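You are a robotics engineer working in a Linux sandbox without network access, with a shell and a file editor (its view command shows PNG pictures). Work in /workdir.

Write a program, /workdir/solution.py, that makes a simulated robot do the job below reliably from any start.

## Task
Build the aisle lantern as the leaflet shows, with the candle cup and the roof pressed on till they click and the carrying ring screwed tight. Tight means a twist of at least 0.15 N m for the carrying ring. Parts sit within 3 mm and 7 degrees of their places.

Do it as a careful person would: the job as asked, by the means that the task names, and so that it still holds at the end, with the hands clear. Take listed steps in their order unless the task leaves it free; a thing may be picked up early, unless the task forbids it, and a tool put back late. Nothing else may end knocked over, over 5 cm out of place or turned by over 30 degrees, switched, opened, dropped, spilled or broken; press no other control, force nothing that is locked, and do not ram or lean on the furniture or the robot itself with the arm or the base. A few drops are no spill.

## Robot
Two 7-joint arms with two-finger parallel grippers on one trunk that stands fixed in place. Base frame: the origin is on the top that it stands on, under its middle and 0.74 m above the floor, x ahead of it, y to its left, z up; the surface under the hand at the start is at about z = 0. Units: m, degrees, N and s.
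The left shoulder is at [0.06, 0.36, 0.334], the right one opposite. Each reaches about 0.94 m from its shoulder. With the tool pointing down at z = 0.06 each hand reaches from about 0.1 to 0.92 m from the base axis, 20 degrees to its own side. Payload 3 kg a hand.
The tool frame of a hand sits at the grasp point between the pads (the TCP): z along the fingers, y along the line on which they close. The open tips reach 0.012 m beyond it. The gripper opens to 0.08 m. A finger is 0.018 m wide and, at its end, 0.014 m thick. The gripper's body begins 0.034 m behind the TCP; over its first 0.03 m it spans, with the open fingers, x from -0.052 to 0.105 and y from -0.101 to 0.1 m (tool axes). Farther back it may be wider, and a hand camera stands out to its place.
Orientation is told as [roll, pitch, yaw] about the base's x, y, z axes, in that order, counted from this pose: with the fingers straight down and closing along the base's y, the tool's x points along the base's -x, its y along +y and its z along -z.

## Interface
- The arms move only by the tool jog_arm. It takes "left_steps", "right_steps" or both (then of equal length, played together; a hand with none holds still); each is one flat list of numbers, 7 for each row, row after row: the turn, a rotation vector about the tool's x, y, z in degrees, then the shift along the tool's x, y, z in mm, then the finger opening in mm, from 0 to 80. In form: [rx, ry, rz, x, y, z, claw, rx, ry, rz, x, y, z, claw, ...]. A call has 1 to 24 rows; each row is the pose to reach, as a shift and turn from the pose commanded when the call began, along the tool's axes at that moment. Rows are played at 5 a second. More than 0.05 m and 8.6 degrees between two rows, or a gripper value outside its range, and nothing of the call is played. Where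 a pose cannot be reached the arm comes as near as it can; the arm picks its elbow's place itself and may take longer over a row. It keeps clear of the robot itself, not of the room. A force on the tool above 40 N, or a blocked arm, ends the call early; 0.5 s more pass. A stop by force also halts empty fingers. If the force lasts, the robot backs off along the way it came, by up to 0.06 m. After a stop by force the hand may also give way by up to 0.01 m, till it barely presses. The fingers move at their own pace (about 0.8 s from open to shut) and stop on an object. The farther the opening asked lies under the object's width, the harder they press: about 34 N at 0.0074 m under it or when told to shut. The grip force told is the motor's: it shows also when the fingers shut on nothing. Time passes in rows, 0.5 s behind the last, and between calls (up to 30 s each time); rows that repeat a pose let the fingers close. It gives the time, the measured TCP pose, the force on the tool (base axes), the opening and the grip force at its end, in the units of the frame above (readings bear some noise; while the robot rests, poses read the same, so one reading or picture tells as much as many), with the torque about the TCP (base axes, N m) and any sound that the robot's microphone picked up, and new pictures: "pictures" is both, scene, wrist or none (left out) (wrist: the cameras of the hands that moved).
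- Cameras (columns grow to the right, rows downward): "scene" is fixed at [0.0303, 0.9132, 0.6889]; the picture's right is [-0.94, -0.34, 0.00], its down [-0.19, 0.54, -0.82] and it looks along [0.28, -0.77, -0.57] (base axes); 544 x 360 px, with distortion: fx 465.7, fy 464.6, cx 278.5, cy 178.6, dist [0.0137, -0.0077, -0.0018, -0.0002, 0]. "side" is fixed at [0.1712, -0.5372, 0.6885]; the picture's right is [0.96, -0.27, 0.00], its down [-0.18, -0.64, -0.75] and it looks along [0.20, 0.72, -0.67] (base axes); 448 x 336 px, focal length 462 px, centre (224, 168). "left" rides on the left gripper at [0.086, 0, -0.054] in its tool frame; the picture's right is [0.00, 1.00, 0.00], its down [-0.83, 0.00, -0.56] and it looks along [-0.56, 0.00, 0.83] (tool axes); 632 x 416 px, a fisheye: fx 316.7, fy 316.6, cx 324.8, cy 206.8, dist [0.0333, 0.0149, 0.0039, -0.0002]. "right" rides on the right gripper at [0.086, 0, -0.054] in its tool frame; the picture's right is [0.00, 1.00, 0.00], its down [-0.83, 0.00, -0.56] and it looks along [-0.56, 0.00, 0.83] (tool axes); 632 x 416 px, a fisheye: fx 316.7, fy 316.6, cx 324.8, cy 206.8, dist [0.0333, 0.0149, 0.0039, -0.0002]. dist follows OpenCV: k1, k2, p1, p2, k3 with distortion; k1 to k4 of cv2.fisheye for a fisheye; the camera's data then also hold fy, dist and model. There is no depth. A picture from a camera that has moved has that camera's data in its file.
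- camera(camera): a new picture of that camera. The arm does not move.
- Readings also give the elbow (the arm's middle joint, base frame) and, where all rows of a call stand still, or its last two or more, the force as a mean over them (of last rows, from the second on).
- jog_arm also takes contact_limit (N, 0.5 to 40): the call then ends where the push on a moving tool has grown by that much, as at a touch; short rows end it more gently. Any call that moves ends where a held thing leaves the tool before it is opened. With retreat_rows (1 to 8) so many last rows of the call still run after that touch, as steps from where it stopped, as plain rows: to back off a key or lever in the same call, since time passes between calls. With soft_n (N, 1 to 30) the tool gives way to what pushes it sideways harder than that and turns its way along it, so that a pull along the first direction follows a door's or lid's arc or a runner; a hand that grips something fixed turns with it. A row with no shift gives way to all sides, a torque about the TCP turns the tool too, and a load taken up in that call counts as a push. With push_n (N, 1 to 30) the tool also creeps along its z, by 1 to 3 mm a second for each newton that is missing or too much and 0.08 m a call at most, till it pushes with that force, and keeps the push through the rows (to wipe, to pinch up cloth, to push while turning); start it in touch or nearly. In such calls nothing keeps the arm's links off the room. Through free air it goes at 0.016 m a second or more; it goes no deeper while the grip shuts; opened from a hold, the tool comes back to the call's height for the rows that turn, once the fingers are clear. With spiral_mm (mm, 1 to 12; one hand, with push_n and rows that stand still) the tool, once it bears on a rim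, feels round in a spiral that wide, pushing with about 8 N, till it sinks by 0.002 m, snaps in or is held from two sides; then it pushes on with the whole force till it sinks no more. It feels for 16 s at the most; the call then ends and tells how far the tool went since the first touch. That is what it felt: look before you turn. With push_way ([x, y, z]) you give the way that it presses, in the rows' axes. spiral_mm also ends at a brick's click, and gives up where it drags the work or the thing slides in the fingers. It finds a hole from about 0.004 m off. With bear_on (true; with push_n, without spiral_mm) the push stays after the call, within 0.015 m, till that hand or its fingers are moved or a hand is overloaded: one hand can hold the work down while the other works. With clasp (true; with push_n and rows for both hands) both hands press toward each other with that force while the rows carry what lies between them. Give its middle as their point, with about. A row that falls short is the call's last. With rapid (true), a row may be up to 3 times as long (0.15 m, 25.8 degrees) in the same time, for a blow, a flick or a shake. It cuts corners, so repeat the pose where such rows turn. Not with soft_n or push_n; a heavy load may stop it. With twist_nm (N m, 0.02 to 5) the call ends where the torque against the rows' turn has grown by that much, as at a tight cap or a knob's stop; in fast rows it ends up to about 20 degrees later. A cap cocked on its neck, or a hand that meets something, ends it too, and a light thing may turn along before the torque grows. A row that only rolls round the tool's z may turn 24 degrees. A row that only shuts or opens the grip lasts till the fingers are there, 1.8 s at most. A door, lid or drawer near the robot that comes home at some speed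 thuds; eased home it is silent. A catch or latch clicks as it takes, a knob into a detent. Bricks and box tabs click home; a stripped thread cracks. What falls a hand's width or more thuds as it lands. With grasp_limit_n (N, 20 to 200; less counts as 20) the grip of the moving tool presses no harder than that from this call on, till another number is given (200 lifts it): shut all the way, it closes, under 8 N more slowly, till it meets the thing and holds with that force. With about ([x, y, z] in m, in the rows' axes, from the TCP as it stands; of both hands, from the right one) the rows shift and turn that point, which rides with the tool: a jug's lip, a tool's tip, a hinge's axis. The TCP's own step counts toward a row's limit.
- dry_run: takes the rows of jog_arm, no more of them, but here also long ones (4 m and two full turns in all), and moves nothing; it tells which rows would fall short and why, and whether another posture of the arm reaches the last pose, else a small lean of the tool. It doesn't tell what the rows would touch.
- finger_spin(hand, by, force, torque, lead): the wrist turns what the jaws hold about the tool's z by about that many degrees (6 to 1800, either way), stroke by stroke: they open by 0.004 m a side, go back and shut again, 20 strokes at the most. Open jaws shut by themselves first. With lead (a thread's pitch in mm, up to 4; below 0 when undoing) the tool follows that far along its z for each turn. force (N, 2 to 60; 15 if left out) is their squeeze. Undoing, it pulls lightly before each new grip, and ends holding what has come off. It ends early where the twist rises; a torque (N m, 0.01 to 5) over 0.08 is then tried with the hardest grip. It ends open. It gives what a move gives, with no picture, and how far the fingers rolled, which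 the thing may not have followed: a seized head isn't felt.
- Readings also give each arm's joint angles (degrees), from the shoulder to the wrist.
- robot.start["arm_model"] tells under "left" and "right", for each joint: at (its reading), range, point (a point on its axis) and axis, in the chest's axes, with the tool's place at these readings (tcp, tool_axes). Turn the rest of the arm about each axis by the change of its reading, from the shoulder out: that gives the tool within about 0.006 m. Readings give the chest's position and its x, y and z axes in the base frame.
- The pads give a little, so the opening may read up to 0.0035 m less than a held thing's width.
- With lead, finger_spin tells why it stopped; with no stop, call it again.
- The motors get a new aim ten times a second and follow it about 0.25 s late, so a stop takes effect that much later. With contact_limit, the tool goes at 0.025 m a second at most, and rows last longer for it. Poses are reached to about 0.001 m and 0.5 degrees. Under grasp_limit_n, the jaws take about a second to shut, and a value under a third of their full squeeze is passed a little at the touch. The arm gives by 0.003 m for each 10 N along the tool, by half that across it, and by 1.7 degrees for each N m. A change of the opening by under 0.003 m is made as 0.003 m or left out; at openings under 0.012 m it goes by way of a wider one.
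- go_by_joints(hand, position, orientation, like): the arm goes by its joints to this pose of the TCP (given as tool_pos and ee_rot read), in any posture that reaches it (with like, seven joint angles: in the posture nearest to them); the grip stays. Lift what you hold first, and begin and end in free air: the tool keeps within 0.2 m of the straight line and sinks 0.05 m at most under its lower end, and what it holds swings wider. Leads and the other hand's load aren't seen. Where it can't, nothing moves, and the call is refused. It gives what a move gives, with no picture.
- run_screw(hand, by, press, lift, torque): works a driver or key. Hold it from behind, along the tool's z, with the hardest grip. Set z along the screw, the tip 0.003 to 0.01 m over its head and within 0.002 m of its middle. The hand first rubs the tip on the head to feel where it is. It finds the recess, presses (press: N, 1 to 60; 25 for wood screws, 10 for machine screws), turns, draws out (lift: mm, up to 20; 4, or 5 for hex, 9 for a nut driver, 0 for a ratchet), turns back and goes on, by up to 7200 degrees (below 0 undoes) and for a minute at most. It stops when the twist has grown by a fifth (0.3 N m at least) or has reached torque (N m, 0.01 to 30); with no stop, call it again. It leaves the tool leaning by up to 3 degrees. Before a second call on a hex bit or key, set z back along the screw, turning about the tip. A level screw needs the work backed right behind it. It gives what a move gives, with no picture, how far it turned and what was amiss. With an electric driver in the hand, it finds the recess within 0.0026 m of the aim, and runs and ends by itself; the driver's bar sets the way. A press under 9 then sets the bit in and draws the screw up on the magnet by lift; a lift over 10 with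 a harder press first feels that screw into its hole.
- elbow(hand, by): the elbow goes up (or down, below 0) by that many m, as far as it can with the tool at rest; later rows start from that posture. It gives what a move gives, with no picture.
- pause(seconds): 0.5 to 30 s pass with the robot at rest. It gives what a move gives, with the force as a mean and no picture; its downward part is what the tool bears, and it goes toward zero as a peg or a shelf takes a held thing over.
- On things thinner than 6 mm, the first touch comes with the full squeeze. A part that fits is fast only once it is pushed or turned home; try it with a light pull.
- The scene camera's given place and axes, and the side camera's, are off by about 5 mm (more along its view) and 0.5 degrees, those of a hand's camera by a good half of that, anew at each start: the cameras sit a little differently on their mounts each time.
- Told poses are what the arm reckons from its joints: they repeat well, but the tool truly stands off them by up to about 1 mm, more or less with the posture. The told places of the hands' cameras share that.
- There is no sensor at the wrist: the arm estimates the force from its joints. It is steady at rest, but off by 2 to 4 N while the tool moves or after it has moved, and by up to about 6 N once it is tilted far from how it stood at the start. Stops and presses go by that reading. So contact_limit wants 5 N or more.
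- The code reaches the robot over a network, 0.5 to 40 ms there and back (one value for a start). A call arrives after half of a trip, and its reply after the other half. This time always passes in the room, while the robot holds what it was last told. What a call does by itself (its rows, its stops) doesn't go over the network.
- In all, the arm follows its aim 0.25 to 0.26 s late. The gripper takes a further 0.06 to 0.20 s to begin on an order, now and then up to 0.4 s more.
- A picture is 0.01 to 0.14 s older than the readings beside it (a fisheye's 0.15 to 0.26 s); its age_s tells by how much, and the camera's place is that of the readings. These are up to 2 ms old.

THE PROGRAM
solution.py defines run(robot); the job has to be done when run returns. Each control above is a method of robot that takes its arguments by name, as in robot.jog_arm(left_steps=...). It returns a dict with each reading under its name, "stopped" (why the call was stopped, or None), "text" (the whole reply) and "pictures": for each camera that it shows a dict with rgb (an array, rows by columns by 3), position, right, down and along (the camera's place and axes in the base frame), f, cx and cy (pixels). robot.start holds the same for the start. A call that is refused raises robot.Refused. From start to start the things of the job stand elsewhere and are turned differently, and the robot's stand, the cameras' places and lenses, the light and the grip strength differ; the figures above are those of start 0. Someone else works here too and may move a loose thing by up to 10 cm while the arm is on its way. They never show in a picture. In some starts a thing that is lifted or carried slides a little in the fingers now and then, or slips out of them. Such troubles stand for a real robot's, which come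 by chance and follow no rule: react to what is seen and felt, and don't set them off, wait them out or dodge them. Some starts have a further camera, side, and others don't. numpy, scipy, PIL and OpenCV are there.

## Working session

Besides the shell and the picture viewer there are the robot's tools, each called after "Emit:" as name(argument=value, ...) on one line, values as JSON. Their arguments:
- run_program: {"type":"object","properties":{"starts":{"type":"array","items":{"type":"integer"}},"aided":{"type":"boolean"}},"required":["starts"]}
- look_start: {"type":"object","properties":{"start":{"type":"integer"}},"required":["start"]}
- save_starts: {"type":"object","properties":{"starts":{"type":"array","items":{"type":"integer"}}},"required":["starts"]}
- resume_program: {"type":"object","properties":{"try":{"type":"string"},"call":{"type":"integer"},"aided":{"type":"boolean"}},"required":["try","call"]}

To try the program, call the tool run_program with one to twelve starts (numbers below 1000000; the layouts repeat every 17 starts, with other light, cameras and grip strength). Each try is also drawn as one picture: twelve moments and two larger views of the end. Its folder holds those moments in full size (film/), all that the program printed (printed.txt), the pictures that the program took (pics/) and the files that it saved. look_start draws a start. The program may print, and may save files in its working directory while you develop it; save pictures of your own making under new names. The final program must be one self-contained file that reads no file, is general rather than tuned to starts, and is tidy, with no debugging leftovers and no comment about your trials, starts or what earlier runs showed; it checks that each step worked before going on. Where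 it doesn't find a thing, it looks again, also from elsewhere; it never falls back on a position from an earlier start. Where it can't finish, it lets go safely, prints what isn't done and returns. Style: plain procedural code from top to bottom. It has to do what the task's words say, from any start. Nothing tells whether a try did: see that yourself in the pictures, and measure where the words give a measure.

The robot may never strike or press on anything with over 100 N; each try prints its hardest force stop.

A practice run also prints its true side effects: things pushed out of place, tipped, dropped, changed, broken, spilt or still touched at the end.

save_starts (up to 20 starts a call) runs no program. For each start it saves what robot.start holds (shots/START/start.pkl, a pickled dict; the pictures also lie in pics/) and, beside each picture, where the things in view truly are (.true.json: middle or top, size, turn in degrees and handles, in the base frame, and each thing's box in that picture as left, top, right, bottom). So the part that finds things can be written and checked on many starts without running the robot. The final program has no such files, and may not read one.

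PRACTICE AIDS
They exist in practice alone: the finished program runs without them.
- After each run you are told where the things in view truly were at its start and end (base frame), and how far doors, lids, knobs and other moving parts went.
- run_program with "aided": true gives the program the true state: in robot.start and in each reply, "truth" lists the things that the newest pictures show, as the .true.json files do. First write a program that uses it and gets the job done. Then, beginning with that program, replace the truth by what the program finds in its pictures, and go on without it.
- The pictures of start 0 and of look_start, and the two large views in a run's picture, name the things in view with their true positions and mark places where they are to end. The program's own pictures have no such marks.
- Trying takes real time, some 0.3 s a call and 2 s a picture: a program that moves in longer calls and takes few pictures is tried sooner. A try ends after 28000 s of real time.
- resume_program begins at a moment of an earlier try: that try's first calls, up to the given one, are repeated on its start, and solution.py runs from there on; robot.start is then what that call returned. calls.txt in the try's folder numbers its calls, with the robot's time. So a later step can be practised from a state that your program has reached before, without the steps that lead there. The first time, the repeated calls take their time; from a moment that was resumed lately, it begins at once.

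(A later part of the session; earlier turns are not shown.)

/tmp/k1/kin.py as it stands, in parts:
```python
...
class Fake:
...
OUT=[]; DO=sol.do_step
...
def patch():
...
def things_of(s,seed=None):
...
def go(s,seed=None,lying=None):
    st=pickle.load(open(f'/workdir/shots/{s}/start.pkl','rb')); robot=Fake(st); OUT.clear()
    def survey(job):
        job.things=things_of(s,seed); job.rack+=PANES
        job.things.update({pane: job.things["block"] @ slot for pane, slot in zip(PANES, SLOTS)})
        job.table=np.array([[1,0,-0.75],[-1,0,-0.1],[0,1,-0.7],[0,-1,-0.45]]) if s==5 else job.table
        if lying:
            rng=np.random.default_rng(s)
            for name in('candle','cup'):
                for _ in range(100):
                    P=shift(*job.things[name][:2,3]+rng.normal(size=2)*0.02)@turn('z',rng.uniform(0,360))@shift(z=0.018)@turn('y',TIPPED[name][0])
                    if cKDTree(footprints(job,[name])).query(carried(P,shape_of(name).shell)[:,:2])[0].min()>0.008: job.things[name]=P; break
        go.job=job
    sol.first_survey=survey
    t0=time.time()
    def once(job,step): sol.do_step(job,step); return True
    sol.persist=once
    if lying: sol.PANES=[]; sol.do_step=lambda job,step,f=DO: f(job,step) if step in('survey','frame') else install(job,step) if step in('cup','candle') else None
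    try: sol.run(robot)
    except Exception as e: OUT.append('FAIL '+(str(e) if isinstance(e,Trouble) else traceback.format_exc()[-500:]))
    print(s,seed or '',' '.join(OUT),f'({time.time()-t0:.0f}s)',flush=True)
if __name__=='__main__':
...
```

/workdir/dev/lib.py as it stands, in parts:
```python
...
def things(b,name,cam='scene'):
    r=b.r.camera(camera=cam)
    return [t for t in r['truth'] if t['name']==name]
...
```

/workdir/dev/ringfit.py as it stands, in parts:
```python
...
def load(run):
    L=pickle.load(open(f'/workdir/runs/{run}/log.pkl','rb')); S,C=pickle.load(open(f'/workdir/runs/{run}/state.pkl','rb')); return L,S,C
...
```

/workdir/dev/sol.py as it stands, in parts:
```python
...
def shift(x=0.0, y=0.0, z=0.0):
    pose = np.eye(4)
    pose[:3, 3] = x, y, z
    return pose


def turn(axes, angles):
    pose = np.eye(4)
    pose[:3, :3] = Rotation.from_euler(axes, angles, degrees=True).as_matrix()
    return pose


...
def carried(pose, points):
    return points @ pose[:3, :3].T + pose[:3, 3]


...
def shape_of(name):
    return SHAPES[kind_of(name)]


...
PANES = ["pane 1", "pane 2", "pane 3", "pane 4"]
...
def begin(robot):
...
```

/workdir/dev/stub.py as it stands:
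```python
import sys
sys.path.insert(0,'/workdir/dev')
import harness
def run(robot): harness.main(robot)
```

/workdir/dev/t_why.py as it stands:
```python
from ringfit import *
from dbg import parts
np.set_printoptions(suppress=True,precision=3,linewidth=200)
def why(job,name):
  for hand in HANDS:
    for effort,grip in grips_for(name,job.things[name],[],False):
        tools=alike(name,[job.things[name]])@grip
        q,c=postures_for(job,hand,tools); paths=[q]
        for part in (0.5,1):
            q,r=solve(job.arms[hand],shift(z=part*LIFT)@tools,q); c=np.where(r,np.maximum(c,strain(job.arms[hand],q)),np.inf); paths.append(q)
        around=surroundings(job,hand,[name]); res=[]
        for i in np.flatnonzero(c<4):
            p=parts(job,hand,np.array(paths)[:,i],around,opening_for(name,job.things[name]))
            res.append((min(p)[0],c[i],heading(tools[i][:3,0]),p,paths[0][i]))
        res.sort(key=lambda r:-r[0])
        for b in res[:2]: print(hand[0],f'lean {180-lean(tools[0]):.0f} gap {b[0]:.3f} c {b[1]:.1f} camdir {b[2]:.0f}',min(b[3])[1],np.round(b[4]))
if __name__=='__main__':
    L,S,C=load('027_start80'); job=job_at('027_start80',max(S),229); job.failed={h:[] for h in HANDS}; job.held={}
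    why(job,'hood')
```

Emit:
run_program(starts=[85,86,87,88,89,90,91,92,93,94,97,98])

```text
start 85: the program ran to its end; ended at 691 s after 380 calls; force stops 0; side effects: none; picture: runs/028_start85/film.png
truly, at the start (base frame, m): lantern frame middle [0.179, 0.191, 0.072], turned -88.0 degrees; votive candle middle [0.295, 0.24, 0.026], turned 149.0 degrees; lantern pane middle [0.379, 0.02, 0.07], turned -6.0 degrees; lantern pane middle [0.374, -0.024, 0.07], turned -6.0 degrees; lantern pane middle [0.368, -0.075, 0.07], turned -6.0 degrees; lantern pane middle [0.363, -0.119, 0.07], turned -6.0 degrees; chimney hood middle [0.523, -0.002, 0.006], turned -123.0 degrees; candle cup middle [0.436, 0.133, 0.024], turned 61.0 degrees; lantern roof middle [0.338, 0.445, 0.046], turned -97.0 degrees; carrying ring middle [0.21, -0.006, 0.01], turned 56.0 degrees; leaflet middle [0.615, 0.392, 0.133], turned -86.0 degrees; pane block middle [0.371, -0.049, 0.016], turned -96.0 degrees
truly, at the end (base frame, m): lantern frame middle [0.215, 0.126, 0.072], turned -89.0 degrees; votive candle middle [0.215, 0.126, 0.077], turned 149.0 degrees; lantern pane middle [0.163, 0.126, 0.08], turned -89.0 degrees; lantern pane middle [0.266, 0.127, 0.08], turned 91.0 degrees; lantern pane middle [0.214, 0.178, 0.08], turned 1.0 degrees; lantern pane middle [0.215, 0.074, 0.08], turned 1.0 degrees; chimney hood middle [0.214, 0.126, 0.209], turned -92.0 degrees; candle cup middle [0.215, 0.126, 0.042], turned 122.0 degrees; lantern roof middle [0.215, 0.126, 0.181], turned -179.0 degrees; carrying ring middle [0.215, 0.126, 0.243], turned -139.0 degrees; pane block middle [0.371, -0.049, 0.016], turned -96.0 degrees
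The lantern is built.

start 86: the program ran to its end; ended at 626 s after 350 calls; force stops 0; side effects: none; picture: runs/028_start86/film.png
truly, at the start (base frame, m): lantern frame middle [0.324, 0.023, 0.072], turned 5.0 degrees; votive candle middle [0.218, 0.204, 0.026], turned 6.0 degrees; lantern pane middle [0.38, -0.096, 0.07], turned 5.0 degrees; lantern pane middle [0.384, -0.14, 0.07], turned 5.0 degrees; lantern pane middle [0.388, -0.191, 0.07], turned 5.0 degrees; lantern pane middle [0.392, -0.236, 0.07], turned 5.0 degrees; chimney hood middle [0.19, -0.112, 0.006], turned 166.0 degrees; candle cup middle [0.393, 0.176, 0.024], turned 132.0 degrees; lantern roof middle [0.356, 0.386, 0.046], turned 158.0 degrees; carrying ring middle [0.49, -0.063, 0.01], turned 41.0 degrees; leaflet middle [0.618, 0.239, 0.133], turned -97.0 degrees; pane block middle [0.386, -0.166, 0.016], turned -85.0 degrees
truly, at the end (base frame, m): lantern frame middle [0.324, 0.023, 0.072], turned 5.0 degrees; votive candle middle [0.323, 0.023, 0.077], turned 27.0 degrees; lantern pane middle [0.32, 0.075, 0.08], turned 5.0 degrees; lantern pane middle [0.376, 0.028, 0.08], turned -85.0 degrees; lantern pane middle [0.273, 0.018, 0.08], turned -85.0 degrees; lantern pane middle [0.329, -0.029, 0.08], turned 6.0 degrees; chimney hood middle [0.325, 0.023, 0.209], turned 171.0 degrees; candle cup middle [0.324, 0.023, 0.042], turned 110.0 degrees; lantern roof middle [0.324, 0.023, 0.181], turned -174.0 degrees; carrying ring middle [0.324, 0.023, 0.243], turned -167.0 degrees; pane block middle [0.386, -0.166, 0.016], turned -85.0 degrees
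The lantern is built.

start 87: the program ran to its end; ended at 732 s after 392 calls; force stops 0; side effects: none; picture: runs/028_start87/film.png
truly, at the start (base frame, m): lantern frame middle [0.267, 0.106, 0.072], turned 96.0 degrees; votive candle middle [0.214, 0.272, 0.026], turned -41.0 degrees; lantern pane middle [0.368, -0.018, 0.07], turned 11.0 degrees; lantern pane middle [0.376, -0.062, 0.07], turned 11.0 degrees; lantern pane middle [0.385, -0.112, 0.07], turned 11.0 degrees; lantern pane middle [0.394, -0.156, 0.07], turned 11.0 degrees; chimney hood middle [0.1, -0.148, 0.006], turned 169.0 degrees; candle cup middle [0.444, 0.169, 0.024], turned 180.0 degrees; lantern roof middle [0.388, 0.368, 0.046], turned 11.0 degrees; carrying ring middle [0.078, 0.142, 0.01], turned -131.0 degrees; leaflet middle [0.591, 0.45, 0.133], turned -90.0 degrees; pane block middle [0.381, -0.087, 0.016], turned -79.0 degrees
truly, at the end (base frame, m): lantern frame middle [0.393, 0.105, 0.072], turned 98.0 degrees; votive candle middle [0.393, 0.104, 0.077], turned -93.0 degrees; lantern pane middle [0.444, 0.112, 0.08], turned 98.0 degrees; lantern pane middle [0.342, 0.098, 0.08], turned 98.0 degrees; lantern pane middle [0.386, 0.156, 0.08], turned 8.0 degrees; lantern pane middle [0.4, 0.054, 0.08], turned 8.0 degrees; chimney hood middle [0.393, 0.106, 0.209], turned 161.0 degrees; candle cup middle [0.393, 0.105, 0.042], turned 158.0 degrees; lantern roof middle [0.393, 0.105, 0.181], turned 8.0 degrees; carrying ring middle [0.393, 0.105, 0.243], turned -16.0 degrees; pane block middle [0.381, -0.087, 0.016], turned -79.0 degrees
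ring: the left arm has no way there: it found no way there; nothing moved
The lantern is built.

start 88: the program ran to its end; ended at 794 s after 434 calls; force stops 0; side effects: none; picture: runs/028_start88/film.png
truly, at the start (base frame, m): lantern frame middle [0.238, -0.099, 0.072], turned -174.0 degrees; votive candle middle [0.474, 0.051, 0.026], turned 34.0 degrees; lantern pane middle [0.552, -0.171, 0.07], turned -30.0 degrees; lantern pane middle [0.53, -0.21, 0.07], turned -30.0 degrees; lantern pane middle [0.504, -0.254, 0.07], turned -30.0 degrees; lantern pane middle [0.482, -0.293, 0.07], turned -30.0 degrees; chimney hood middle [0.334, -0.337, 0.006], turned 134.0 degrees; candle cup middle [0.21, 0.297, 0.024], turned 117.0 degrees; lantern roof middle [0.339, 0.158, 0.046], turned 113.0 degrees; carrying ring middle [0.259, -0.438, 0.01], turned 10.0 degrees; leaflet middle [0.629, 0.184, 0.133], turned -93.0 degrees; pane block middle [0.517, -0.232, 0.016], turned -120.0 degrees
truly, at the end (base frame, m): lantern frame middle [0.238, -0.1, 0.072], turned -174.0 degrees; votive candle middle [0.237, -0.1, 0.077], turned 40.0 degrees; lantern pane middle [0.187, -0.105, 0.08], turned -84.0 degrees; lantern pane middle [0.233, -0.048, 0.08], turned 6.0 degrees; lantern pane middle [0.289, -0.094, 0.08], turned -84.0 degrees; lantern pane middle [0.243, -0.151, 0.08], turned 6.0 degrees; chimney hood middle [0.238, -0.099, 0.209], turned 154.0 degrees; candle cup middle [0.238, -0.1, 0.042], turned 124.0 degrees; lantern roof middle [0.238, -0.1, 0.181], turned 96.0 degrees; carrying ring middle [0.238, -0.1, 0.243], turned -18.0 degrees
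ring: the ring slipped out of the fingers
ring: the ring was not where the fingers sought it
The lantern is built.

start 89: the program ran to its end; ended at 181 s after 85 calls; force stops 0; side effects: none; picture: runs/028_start89/film.png
truly, at the start (base frame, m): lantern frame middle [0.252, 0.076, 0.072], turned 101.0 degrees; votive candle middle [0.263, 0.314, 0.026], turned 6.0 degrees; lantern pane middle [0.528, -0.089, 0.07], turned -25.0 degrees; lantern pane middle [0.51, -0.13, 0.07], turned -25.0 degrees; lantern pane middle [0.488, -0.177, 0.07], turned -25.0 degrees; lantern pane middle [0.47, -0.217, 0.07], turned -25.0 degrees; chimney hood middle [0.286, -0.259, 0.006], turned -171.0 degrees; candle cup middle [0.067, 0.183, 0.024], turned 109.0 degrees; lantern roof middle [0.391, 0.288, 0.046], turned -136.0 degrees; carrying ring middle [0.281, -0.067, 0.01], turned -116.0 degrees; leaflet middle [0.633, 0.272, 0.133], turned -93.0 degrees; pane block middle [0.499, -0.153, 0.016], turned -115.0 degrees
truly, at the end (base frame, m): lantern frame middle [0.333, 0.052, 0.072], turned 99.0 degrees; votive candle middle [0.263, 0.314, 0.026], turned 6.0 degrees; lantern pane middle [0.528, -0.089, 0.07], turned -25.0 degrees; lantern pane middle [0.51, -0.13, 0.07], turned -25.0 degrees; lantern pane middle [0.488, -0.177, 0.07], turned -25.0 degrees; lantern pane middle [0.47, -0.217, 0.07], turned -25.0 degrees; chimney hood middle [0.286, -0.259, 0.006], turned -171.0 degrees; candle cup middle [0.022, 0.13, 0.024], turned 112.0 degrees; lantern roof middle [0.391, 0.288, 0.046], turned -136.0 degrees; carrying ring middle [0.281, -0.067, 0.01], turned -116.0 degrees
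cup: the hands cannot get at the cup
cup: the hands cannot get at the cup
cup: the hands cannot get at the cup
cup: the hands cannot get at the cup
cup: the hands cannot get at the cup
cup: the hands cannot get at the cup
cup: the hands cannot get at the cup
cup: the hands cannot get at the cup
cup: the hands cannot get at the cup
cup: the hands cannot get at the cup
Not done: cup, candle, pane 1, pane 2, pane 3, pane 4, roof, hood, ring, screwing

start 90: the program ran to its end; ended at 736 s after 408 calls; force stops 0; side effects: none; picture: runs/028_start90/film.png
truly, at the start (base frame, m): lantern frame middle [0.374, 0.249, 0.072], turned 87.0 degrees; votive candle middle [0.224, 0.337, 0.026], turned 73.0 degrees; lantern pane middle [0.392, 0.036, 0.07], turned 13.0 degrees; lantern pane middle [0.402, -0.007, 0.07], turned 13.0 degrees; lantern pane middle [0.413, -0.057, 0.07], turned 13.0 degrees; lantern pane middle [0.423, -0.1, 0.07], turned 13.0 degrees; chimney hood middle [0.237, 0.19, 0.006], turned -162.0 degrees; candle cup middle [0.165, 0.418, 0.024], turned 76.0 degrees; lantern roof middle [0.382, 0.431, 0.046], turned -79.0 degrees; carrying ring middle [0.208, -0.118, 0.01], turned 173.0 degrees; leaflet middle [0.584, 0.517, 0.133], turned -95.0 degrees
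truly, at the end (base frame, m): lantern frame middle [0.473, 0.176, 0.072], turned 86.0 degrees; votive candle middle [0.472, 0.176, 0.077], turned -171.0 degrees; lantern pane middle [0.476, 0.228, 0.08], turned 176.0 degrees; lantern pane middle [0.525, 0.173, 0.08], turned 86.0 degrees; lantern pane middle [0.422, 0.18, 0.08], turned 86.0 degrees; lantern pane middle [0.47, 0.125, 0.08], turned -4.0 degrees; chimney hood middle [0.473, 0.176, 0.209], turned 179.0 degrees; candle cup middle [0.473, 0.176, 0.042], turned -32.0 degrees; lantern roof middle [0.473, 0.176, 0.181], turned 86.0 degrees; carrying ring middle [0.473, 0.176, 0.243], turned -29.0 degrees; pane block middle [0.407, -0.032, 0.016], turned -77.0 degrees
The lantern is built.

start 91: the program ran to its end; ended at 759 s after 410 calls; force stops 0; side effects: none; picture: runs/028_start91/film.png
truly, at the start (base frame, m): lantern frame middle [0.139, 0.192, 0.072], turned -82.0 degrees; votive candle middle [0.162, 0.487, 0.026], turned -156.0 degrees; lantern pane middle [0.318, 0.088, 0.07], turned -2.0 degrees; lantern pane middle [0.316, 0.044, 0.07], turned -2.0 degrees; lantern pane middle [0.314, -0.007, 0.07], turned -2.0 degrees; lantern pane middle [0.313, -0.052, 0.07], turned -2.0 degrees; chimney hood middle [0.325, 0.181, 0.006], turned -46.0 degrees; candle cup middle [0.459, 0.058, 0.024], turned -173.0 degrees; lantern roof middle [0.378, 0.49, 0.046], turned -133.0 degrees; carrying ring middle [0.093, -0.1, 0.01], turned 137.0 degrees; leaflet middle [0.597, 0.477, 0.133], turned -93.0 degrees; pane block middle [0.315, 0.018, 0.016], turned -92.0 degrees
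truly, at the end (base frame, m): lantern frame middle [0.181, 0.14, 0.072], turned -82.0 degrees; votive candle middle [0.181, 0.14, 0.077], turned 136.0 degrees; lantern pane middle [0.129, 0.134, 0.08], turned -82.0 degrees; lantern pane middle [0.174, 0.191, 0.08], turned 8.0 degrees; lantern pane middle [0.187, 0.089, 0.08], turned 8.0 degrees; lantern pane middle [0.232, 0.147, 0.08], turned -82.0 degrees; chimney hood middle [0.18, 0.14, 0.209], turned -99.0 degrees; candle cup middle [0.181, 0.14, 0.042], turned -165.0 degrees; lantern roof middle [0.181, 0.14, 0.181], turned -172.0 degrees; carrying ring middle [0.181, 0.14, 0.243], turned -46.0 degrees; pane block middle [0.315, 0.018, 0.016], turned -92.0 degrees
The lantern is built.

start 92: the program ran to its end; ended at 648 s after 365 calls; force stops 0; side effects: none; picture: runs/028_start92/film.png
truly, at the start (base frame, m): lantern frame middle [0.412, 0.17, 0.072], turned 90.0 degrees; votive candle middle [0.406, 0.391, 0.026], turned -103.0 degrees; lantern pane middle [0.378, -0.005, 0.07], turned 4.0 degrees; lantern pane middle [0.381, -0.05, 0.07], turned 4.0 degrees; lantern pane middle [0.384, -0.101, 0.07], turned 4.0 degrees; lantern pane middle [0.387, -0.145, 0.07], turned 4.0 degrees; chimney hood middle [0.466, -0.244, 0.006], turned 63.0 degrees; candle cup middle [0.226, 0.107, 0.024], turned 136.0 degrees; lantern roof middle [0.267, 0.324, 0.046], turned -93.0 degrees; carrying ring middle [0.497, -0.023, 0.01], turned 74.0 degrees; leaflet middle [0.609, 0.511, 0.133], turned -78.0 degrees; pane block middle [0.383, -0.075, 0.016], turned -86.0 degrees
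truly, at the end (base frame, m): lantern frame middle [0.411, 0.17, 0.072], turned 89.0 degrees; votive candle middle [0.411, 0.17, 0.077], turned 170.0 degrees; lantern pane middle [0.359, 0.171, 0.08], turned 89.0 degrees; lantern pane middle [0.412, 0.222, 0.08], turned -1.0 degrees; lantern pane middle [0.463, 0.17, 0.08], turned -91.0 degrees; lantern pane middle [0.411, 0.119, 0.08], turned -1.0 degrees; chimney hood middle [0.411, 0.171, 0.209], turned 76.0 degrees; candle cup middle [0.411, 0.17, 0.042], turned 151.0 degrees; lantern roof middle [0.411, 0.17, 0.181], turned -91.0 degrees; carrying ring middle [0.411, 0.17, 0.243], turned -175.0 degrees; pane block middle [0.383, -0.075, 0.016], turned -86.0 degrees
candle: the candle slipped out of the fingers
The lantern is built.

start 93: the program ran to its end; ended at 639 s after 358 calls; force stops 0; side effects: none; picture: runs/028_start93/film.png
truly, at the start (base frame, m): lantern frame middle [0.288, 0.005, 0.072], turned -102.0 degrees; votive candle middle [0.503, 0.137, 0.026], turned -175.0 degrees; lantern pane middle [0.457, -0.048, 0.07], turned -2.0 degrees; lantern pane middle [0.455, -0.093, 0.07], turned -2.0 degrees; lantern pane middle [0.453, -0.144, 0.07], turned -2.0 degrees; lantern pane middle [0.451, -0.189, 0.07], turned -2.0 degrees; chimney hood middle [0.285, -0.227, 0.006], turned -51.0 degrees; candle cup middle [0.312, 0.38, 0.024], turned 56.0 degrees; lantern roof middle [0.369, 0.262, 0.046], turned -82.0 degrees; carrying ring middle [0.236, 0.163, 0.01], turned -176.0 degrees; leaflet middle [0.641, 0.372, 0.133], turned -89.0 degrees; pane block middle [0.454, -0.118, 0.016], turned -92.0 degrees
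truly, at the end (base frame, m): lantern frame middle [0.288, 0.005, 0.072], turned -102.0 degrees; votive candle middle [0.289, 0.005, 0.077], turned -172.0 degrees; lantern pane middle [0.277, -0.045, 0.08], turned -12.0 degrees; lantern pane middle [0.238, 0.016, 0.08], turned 78.0 degrees; lantern pane middle [0.339, -0.005, 0.08], turned -102.0 degrees; lantern pane middle [0.3, 0.056, 0.08], turned -12.0 degrees; chimney hood middle [0.288, 0.006, 0.209], turned -79.0 degrees; candle cup middle [0.288, 0.005, 0.042], turned -46.0 degrees; lantern roof middle [0.288, 0.005, 0.181], turned -102.0 degrees; carrying ring middle [0.288, 0.005, 0.243], turned 141.0 degrees; pane block middle [0.454, -0.118, 0.016], turned -92.0 degrees
The lantern is built.

start 94: the program ran to its end; ended at 1332 s after 676 calls; force stops 0; side effects: none; picture: runs/028_start94/film.png
truly, at the start (base frame, m): lantern frame middle [0.402, 0.195, 0.072], turned 60.0 degrees; votive candle middle [0.236, 0.281, 0.026], turned -180.0 degrees; lantern pane middle [0.247, 0.019, 0.07], turned 27.0 degrees; lantern pane middle [0.267, -0.021, 0.07], turned 27.0 degrees; lantern pane middle [0.291, -0.066, 0.07], turned 27.0 degrees; lantern pane middle [0.311, -0.106, 0.07], turned 27.0 degrees; chimney hood middle [0.194, 0.135, 0.006], turned 5.0 degrees; candle cup middle [0.169, 0.266, 0.024], turned -135.0 degrees; lantern roof middle [0.282, 0.447, 0.046], turned 0.0 degrees; carrying ring middle [0.413, -0.015, 0.01], turned -127.0 degrees; leaflet middle [0.551, 0.544, 0.133], turned -88.0 degrees
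truly, at the end (base frame, m): lantern frame middle [0.402, 0.195, 0.072], turned 60.0 degrees; votive candle middle [0.403, 0.194, 0.077], turned 165.0 degrees; lantern pane middle [0.215, 0.081, 0.025], turned 26.0 degrees; lantern pane middle [0.357, 0.221, 0.08], turned 60.0 degrees; lantern pane middle [0.428, 0.24, 0.08], turned -30.0 degrees; lantern pane middle [0.447, 0.169, 0.08], turned 60.0 degrees; chimney hood middle [0.194, 0.135, 0.006], turned 5.0 degrees; candle cup middle [0.402, 0.195, 0.042], turned -150.0 degrees; lantern roof middle [0.282, 0.447, 0.046], turned 0.0 degrees; carrying ring middle [0.413, -0.015, 0.01], turned -127.0 degrees; pane block middle [0.279, -0.044, 0.016], turned -63.0 degrees
pane 3: the pane 3 slipped out of the fingers
pane 4: the pane 4 slipped out of the fingers
pane 4: cannot find the pane 4
pane 4: cannot find the pane 4
pane 4: cannot find the pane 4
pane 4: cannot find the pane 4
pane 4: cannot find the pane 4
pane 4: cannot find the pane 4
pane 4: cannot find the pane 4
pane 4: cannot find the pane 4
Not done: pane 4, roof, hood, ring, screwing

start 97: the program ran to its end; ended at 702 s after 387 calls; force stops 0; side effects: none; picture: runs/028_start97/film.png
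truly, at the start (base frame, m): lantern frame middle [0.332, 0.133, 0.072], turned -9.0 degrees; votive candle middle [0.209, 0.204, 0.026], turned 94.0 degrees; lantern pane middle [0.305, 0.006, 0.07], turned -1.0 degrees; lantern pane middle [0.304, -0.038, 0.07], turned -1.0 degrees; lantern pane middle [0.303, -0.089, 0.07], turned -1.0 degrees; lantern pane middle [0.302, -0.134, 0.07], turned -1.0 degrees; chimney hood middle [0.48, 0.199, 0.006], turned -50.0 degrees; candle cup middle [0.214, 0.307, 0.024], turned 98.0 degrees; lantern roof middle [0.398, 0.35, 0.046], turned 145.0 degrees; carrying ring middle [0.145, 0.119, 0.01], turned 70.0 degrees; leaflet middle [0.651, 0.334, 0.133], turned -89.0 degrees; pane block middle [0.303, -0.064, 0.016], turned -91.0 degrees
truly, at the end (base frame, m): lantern frame middle [0.332, 0.133, 0.072], turned -9.0 degrees; votive candle middle [0.332, 0.132, 0.077], turned 39.0 degrees; lantern pane middle [0.281, 0.141, 0.08], turned -99.0 degrees; lantern pane middle [0.341, 0.185, 0.08], turned -9.0 degrees; lantern pane middle [0.324, 0.082, 0.08], turned -9.0 degrees; lantern pane middle [0.383, 0.125, 0.08], turned -99.0 degrees; chimney hood middle [0.333, 0.134, 0.209], turned -176.0 degrees; candle cup middle [0.332, 0.133, 0.042], turned 163.0 degrees; lantern roof middle [0.332, 0.133, 0.181], turned 171.0 degrees; carrying ring middle [0.332, 0.133, 0.243], turned 174.0 degrees; pane block middle [0.303, -0.064, 0.016], turned -91.0 degrees
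The lantern is built.

start 98: the program ran to its end; ended at 682 s after 390 calls; force stops 0; side effects: none; picture: runs/028_start98/film.png
truly, at the start (base frame, m): lantern frame middle [0.181, 0.104, 0.072], turned 61.0 degrees; votive candle middle [0.358, 0.43, 0.026], turned -78.0 degrees; lantern pane middle [0.344, -0.021, 0.07], turned 21.0 degrees; lantern pane middle [0.36, -0.063, 0.07], turned 21.0 degrees; lantern pane middle [0.379, -0.111, 0.07], turned 21.0 degrees; lantern pane middle [0.395, -0.152, 0.07], turned 21.0 degrees; chimney hood middle [0.346, 0.211, 0.006], turned -119.0 degrees; candle cup middle [0.45, 0.266, 0.024], turned 114.0 degrees; lantern roof middle [0.235, 0.466, 0.046], turned 10.0 degrees; carrying ring middle [0.224, -0.077, 0.01], turned -130.0 degrees; leaflet middle [0.611, 0.491, 0.133], turned -94.0 degrees; pane block middle [0.37, -0.087, 0.016], turned -69.0 degrees
truly, at the end (base frame, m): lantern frame middle [0.215, 0.127, 0.072], turned 61.0 degrees; votive candle middle [0.215, 0.126, 0.077], turned -47.0 degrees; lantern pane middle [0.17, 0.151, 0.08], turned 61.0 degrees; lantern pane middle [0.24, 0.172, 0.08], turned -29.0 degrees; lantern pane middle [0.19, 0.082, 0.08], turned 151.0 degrees; lantern pane middle [0.261, 0.102, 0.08], turned 61.0 degrees; chimney hood middle [0.215, 0.127, 0.209], turned -43.0 degrees; candle cup middle [0.215, 0.127, 0.042], turned 160.0 degrees; lantern roof middle [0.215, 0.127, 0.181], turned -29.0 degrees; carrying ring middle [0.215, 0.127, 0.243], turned -29.0 degrees; pane block middle [0.37, -0.087, 0.016], turned -69.0 degrees
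The lantern is built.
```

```bash
cd /workdir; cp dev/stub.py solution.py; ls runs/028_start89/film runs/028_start89/pics | head -40 | tr '\n' ' '; ls runs/028_start94/pics | wc -l; python3 - <<'E'
import cv2,glob,numpy as np
a=sorted(glob.glob('/workdir/runs/028_start89/film/*.png')); b=sorted(glob.glob('/workdir/runs/028_start94/film/*.png'))
print(a,b)
cv2.imwrite('/workdir/view/s.png',np.vstack([np.hstack([cv2.imread(a[i]) for i in (5,11)]),np.hstack([cv2.imread(b[i]) for i in (5,11)])]))
E
cat /tmp/k1/out.txt | grep -c .; grep FAIL /tmp/k1/out.txt | cut -c1-250
```

```text
runs/028_start89/film: 00_0s.png 01_14s.png 02_26s.png 03_38s.png 04_50s.png 05_91s.png 06_107s.png 07_121s.png 08_135s.png 09_151s.png 10_169s.png 11_181s.png  runs/028_start89/pics: 000_left.json 000_left.png 000_right.json 000_right.png 000_scene.json 000_scene.png 000_side.json 000_side.png 009_left.json 009_left.png 013_left.json 013_left.png 016_left.json 016_left.png 020_left.json 020_left.png 028_right.json 028_right.png 032_right.json 032_right.png 035_right.json 035_right.png 039_right.json 039_right.png 044_right.json 356
['/workdir/runs/028_start89/film/00_0s.png', '/workdir/runs/028_start89/film/01_14s.png', '/workdir/runs/028_start89/film/02_26s.png', '/workdir/runs/028_start89/film/03_38s.png', '/workdir/runs/028_start89/film/04_50s.png', '/workdir/runs/028_start89/film/05_91s.png', '/workdir/runs/028_start89/film/06_107s.png', '/workdir/runs/028_start89/film/07_121s.png', '/workdir/runs/028_start89/film/08_135s.png', '/workdir/runs/028_start89/film/09_151s.png', '/workdir/runs/028_start89/film/10_169s.png', '/workdir/runs/028_start89/film/11_181s.png'] ['/workdir/runs/028_start94/film/00_0s.png', '/workdir/runs/028_start94/film/01_41s.png', '/workdir/runs/028_start94/film/02_105s.png',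 '/workdir/runs/028_start94/film/03_157s.png', '/workdir/runs/028_start94/film/04_218s.png', '/workdir/runs/028_start94/film/05_303s.png', '/workdir/runs/028_start94/film/06_430s.png', '/workdir/runs/028_start94/film/07_622s.png', '/workdir/runs/028_start94/film/08_859s.png', '/workdir/runs/028_start94/film/09_1012s.png', '/workdir/runs/028_start94/film/10_1193s.png', '/workdir/runs/028_start94/film/11_1332s.png']
51
6 1 fr:r0.1/-0 cu:r0.7/-0 ca:l1.6/42 > ca:r0.8/-0 pa:r0.9/-0 pa:r0.9/-0 pa:l3.4/15 FAIL the hands cannot get at the pane 4 (44s)
```

View /workdir/view/s.png

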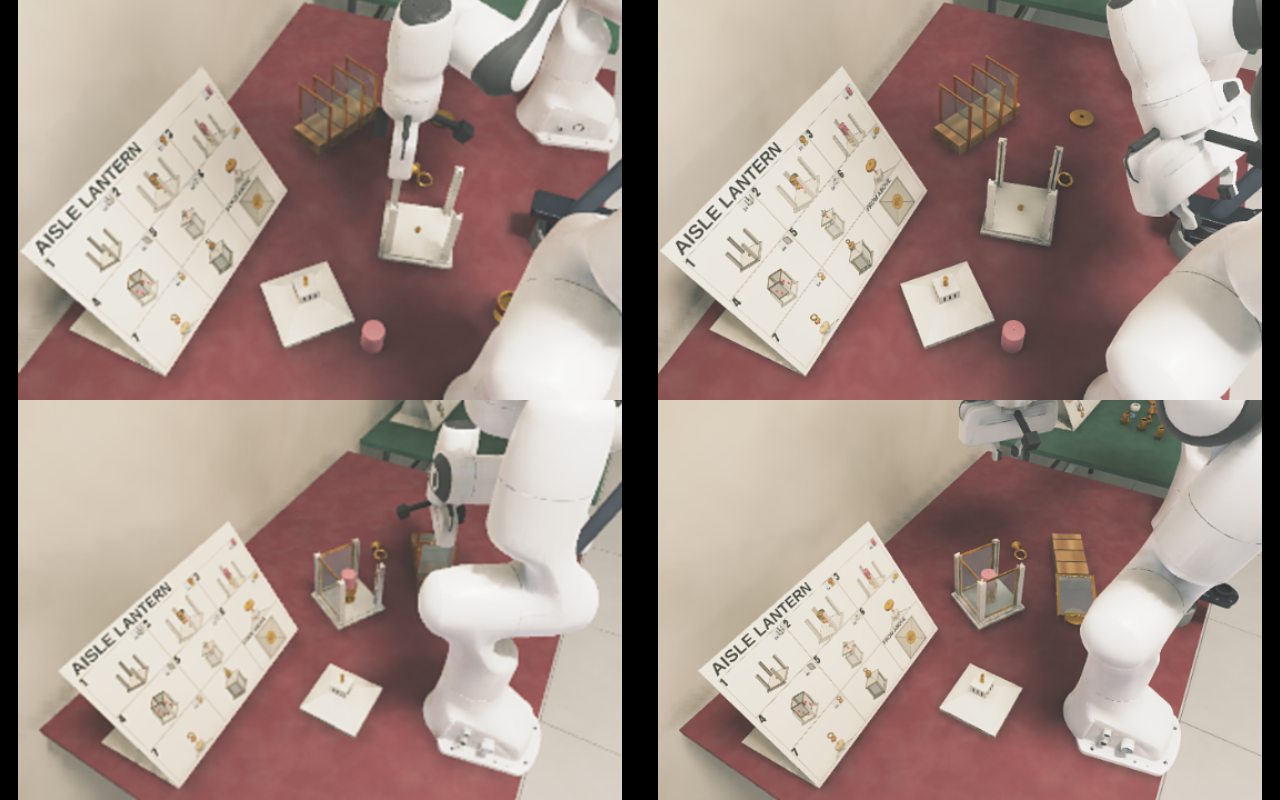

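```bash
cd /workdir/dev; export OMP_NUM_THREADS=1; cat > t89.py <<'E'
from t_why import *
import kin
st=pickle.load(open('/workdir/shots/4/start.pkl','rb')); job=begin(kin.Fake(st)); job.things=kin.things_of(4)
job.things['cup']=shift(0.022,0.13); job.things['frame']=shift(0.333,0.052)@turn('z',99)
if __name__=='__main__': why(job,'cup')
E
python3 t89.py; python3 - <<'E'
import json,glob,numpy as np
for f in sorted(glob.glob('/workdir/runs/028_start89/pics/*.json'))[-4:]: print(f[-16:],json.load(open(f))['position'],json.load(open(f))['along'])
E
```

```text
l lean 15 gap 0.004 c 2.7 camdir -105 box3 [0.03 0.   0.09 0.04] [  34.   16.   47.  165. -155.   11.  -52.]
l lean 15 gap 0.000 c 3.0 camdir -90 box3 [0.03 0.   0.09 0.04] [  62.   10.   27.  165. -156.   10.  -26.]
l lean 18 gap -0.000 c 3.1 camdir 60 own [ 102.    8.    1.  166.  156.   12. -173.]
l lean 18 gap -0.003 c 2.8 camdir 45 own [  96.    8.    8.  167.  141.   13. -172.]
l lean 30 gap 0.001 c 2.9 camdir -45 box5 [0.01 0.32 0.33 0.07] [   5.  -29.  115.  164. -136.    5.   35.]
l lean 30 gap -0.003 c 2.5 camdir -150 box5 [0.09 0.31 0.33 0.07] [ 19.  22.  65. 167. 132.  11. -22.]
l lean 42 gap 0.001 c 3.3 camdir -165 box0 [0.03 0.   0.09 0.04] [-10.  67.  71. 163. 101. -23. -30.]
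l lean 42 gap -0.001 c 2.6 camdir -150 own [ -1.  38.  67. 167. 121.   9. -31.]
l lean 30 gap -0.023 c 0.6 camdir -75 box3 [0.03 0.   0.09 0.04] [  92.    9.    3.  165.   16.   36. -175.]
l lean 30 gap -0.030 c 0.8 camdir -45 link5 [-0.01  0.    0.33  0.03] [  88.    8.    5.  167.   41.   33. -172.]
l lean 52 gap 0.002 c 2.4 camdir -150 own [-17.  59.  66. 167. 103.  -3. -31.]
l lean 52 gap -0.012 c 0.8 camdir -0 box0 [0.   0.   0.02 0.05] [129.  16.  -5. 161. -54.  52.  -4.]
l lean 62 gap -0.016 c 0.4 camdir -0 box0 [0.   0.   0.02 0.05] [135.  23.  -6. 156. -49.  61.  -3.]
l lean 62 gap -0.019 c 0.6 camdir 165 box0 [0.03 0.   0.09 0.04] [ 64.  22.   5. 157.  53.  61.   2.]
r lean 0 gap -0.049 c 1.2 camdir 150 link4 [-0.01  0.    0.46  0.03] [125.  29. -26. 136.  34.  22. 100.]
r lean 0 gap -0.053 c 0.3 camdir 165 link4 [-0.01  0.    0.46  0.03] [123.  28. -24. 136.  31.  21.  87.]
r lean 15 gap -0.049 c 0.0 camdir 90 link5 [-0.01  0.    0.21  0.03] [  98.   26.   -4.  145.   -3.   -6. -172.]
r lean 15 gap -0.050 c 0.0 camdir 75 link5 [-0.01  0.    0.21  0.03] [ 109.   26.  -14.  144.  -13.   -4. -145.]
r lean 18 gap -0.021 c 1.5 camdir 165 link5 [-0.01  0.    0.38  0.03] [141.  35. -39. 132.  12.  29. 110.]
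r lean 18 gap -0.037 c 1.0 camdir 180 link5 [-0.01  0.    0.31  0.03] [141.  34. -39. 135.   9.  23.  98.]
r lean 30 gap -0.017 c 0.0 camdir -150 link5 [-0.01  0.    0.53  0.03] [ 74.  31.  13. 125.  26.  45.  35.]
r lean 30 gap -0.018 c 0.1 camdir -165 link5 [-0.01  0.    0.53  0.03] [ 70.  30.  18. 129.  34.  38.  42.]
r lean 42 gap 0.001 c 0.1 camdir -165 box0 [0.03 0.   0.09 0.04] [ 65.  34.  19. 124.  38.  48.  35.]
r lean 42 gap -0.007 c 0.1 camdir -150 box1 [0.06 0.36 0.26 0.1 ] [ 70.  36.  15. 118.  29.  57.  31.]
r lean 30 gap -0.016 c 0.0 camdir 30 link5 [-0.01  0.    0.53  0.03] [  74.   31.   13.  125.   26.   45. -145.]
r lean 30 gap -0.017 c 0.1 camdir 15 link5 [-0.01  0.    0.53  0.03] [  70.   30.   18.  129.   34.   38. -138.]
r lean 52 gap 0.006 c 0.1 camdir -165 box1 [0.06 0.36 0.   0.12] [ 61.  38.  20. 120.  41.  58.  32.]
r lean 52 gap -0.010 c 0.2 camdir 180 box0 [0.03 0.   0.09 0.04] [ 55.  36.  25. 127.  53.  47.  32.]
r lean 62 gap 0.005 c 0.1 camdir -15 box0 [-0.06  0.    0.09  0.04] [128.  45. -18. 110. -36.  73. -29.]
r lean 62 gap -0.000 c 0.1 camdir -165 box1 [0.06 0.36 0.   0.12] [ 57.  43.  21. 115.  42.  67.  30.]
s/048_right.json [0.2288, 0.0186, 0.2216] [0.5505, 0.1023, -0.8286]
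s/060_right.json [0.3087, -0.0047, 0.3182] [0.5539, 0.0911, -0.8276]
s/069_right.json [0.0432, 0.1996, 0.276] [-0.1181, 0.0692, -0.9906]
s/073_right.json [0.0436, 0.1961, 0.17] [-0.1176, 0.0691, -0.9907]
```

```bash
cd /workdir/dev; export OMP_NUM_THREADS=1; cat > glide.py <<'E'
"""kinematic test: a thing is shifted just as its step begins"""
import kin,sol,sys,copy,os
from kin import *
patch()
STEPS=["frame","cup","candle",*PANES,"roof","hood","ring"]
def snaps(s):
    f=f'/tmp/snap{s}.pkl'
    if os.path.exists(f): return pickle.load(open(f,'rb'))
    out={}
    def ds(job,step):
        out[step]=copy.deepcopy(job); DO(job,step)
    sol.do_step=ds; go(s); sol.do_step=DO; pickle.dump(out,open(f,'wb')); return out
PERSIST=sol.persist
def trial(s,name,k,S):
    job=copy.deepcopy(S[name]); rng=np.random.default_rng([s,k,len(name)]); a=(k+rng.uniform())*np.pi/3
    P=shift(*rng.uniform(0.06,0.1)*np.array([np.cos(a),np.sin(a)]))@job.things[name]
    oth=cKDTree(np.vstack([carried(v,shape_of(n).shell)[:,:2] for n,v in job.things.items() if n!=name]))
    for t in np.linspace(0.3,1,5):
        pts=carried(job.things[name]*(1-t)+P*t,shape_of(name).shell)[:,:2]
        if oth.query(pts)[0].min()<0.012 or not (cdist(pts,[(0,0),(0.06,0.36),(0.06,-0.36)]).min(axis=0)>[0.08,0.1,0.1]).all() or P[0,3]<0 or P[1,3]<-0.47: return
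    job.things[name]=P; OUT.clear(); t0=time.time()
    try:
        ok=PERSIST(job,name) and (name!='frame' or all(PERSIST(job,n) for n in STEPS[1:]))
    except Exception: ok=False; OUT.append(traceback.format_exc()[-400:])
    print('OK  ' if ok else 'FAIL',(s,name,k),np.round(P[:2,3],3),' '.join(dict.fromkeys(OUT))[:300],f'({time.time()-t0:.0f}s)',flush=True)
    return job
if __name__=='__main__':
    for s,name,k in eval(sys.argv[1]): trial(s,name,k,snaps(s))
E
rm -f /tmp/snap*.pkl; mkdir -p /tmp/k2; cp sol.py kin.py truth.py glide.py /tmp/k2; cd /tmp/k2
for p in 0 1; do nohup python3 glide.py "[(s,n,k) for s in range($p,17,2) for n in ('cup','candle','roof','hood','ring') for k in range(6)]" > g$p.txt 2>&1 & done; sleep 560; cat g0.txt g1.txt | grep -c OK; grep FAIL g0.txt g1.txt | cut -c1-220
```

```text
129
g0.txt:FAIL (0, 'ring', 2) [0.104 0.029] | ring: the hands cannot get at the ring (54s)
g0.txt:FAIL (2, 'hood', 2) [ 0.008 -0.122] | hood: the hands cannot get at the hood (41s)
g0.txt:FAIL (2, 'hood', 3) [ 0.03  -0.162] | hood: the hands cannot get at the hood (34s)
g0.txt:FAIL (2, 'hood', 4) [ 0.083 -0.234] | hood: the hands cannot get at the hood (31s)
g1.txt:FAIL (1, 'hood', 1) [ 0.212 -0.033] | hood: the hands cannot get at the hood (103s)
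g1.txt:FAIL (1, 'ring', 2) [0.421 0.038] | ring: the hands cannot get at the ring (53s)
```

```bash
sleep 570; cd /tmp/k2; cat g0.txt g1.txt | grep -c OK; tail -qn1 g0.txt g1.txt | cut -c1-60
```

```text
335
OK   (14, 'hood', 2) [ 0.34  -0.017] ho:r0.6/-0 (2s)
OK   (15, 'ring', 5) [ 0.505 -0.233] ri:r0.0/-0 (1s)
```

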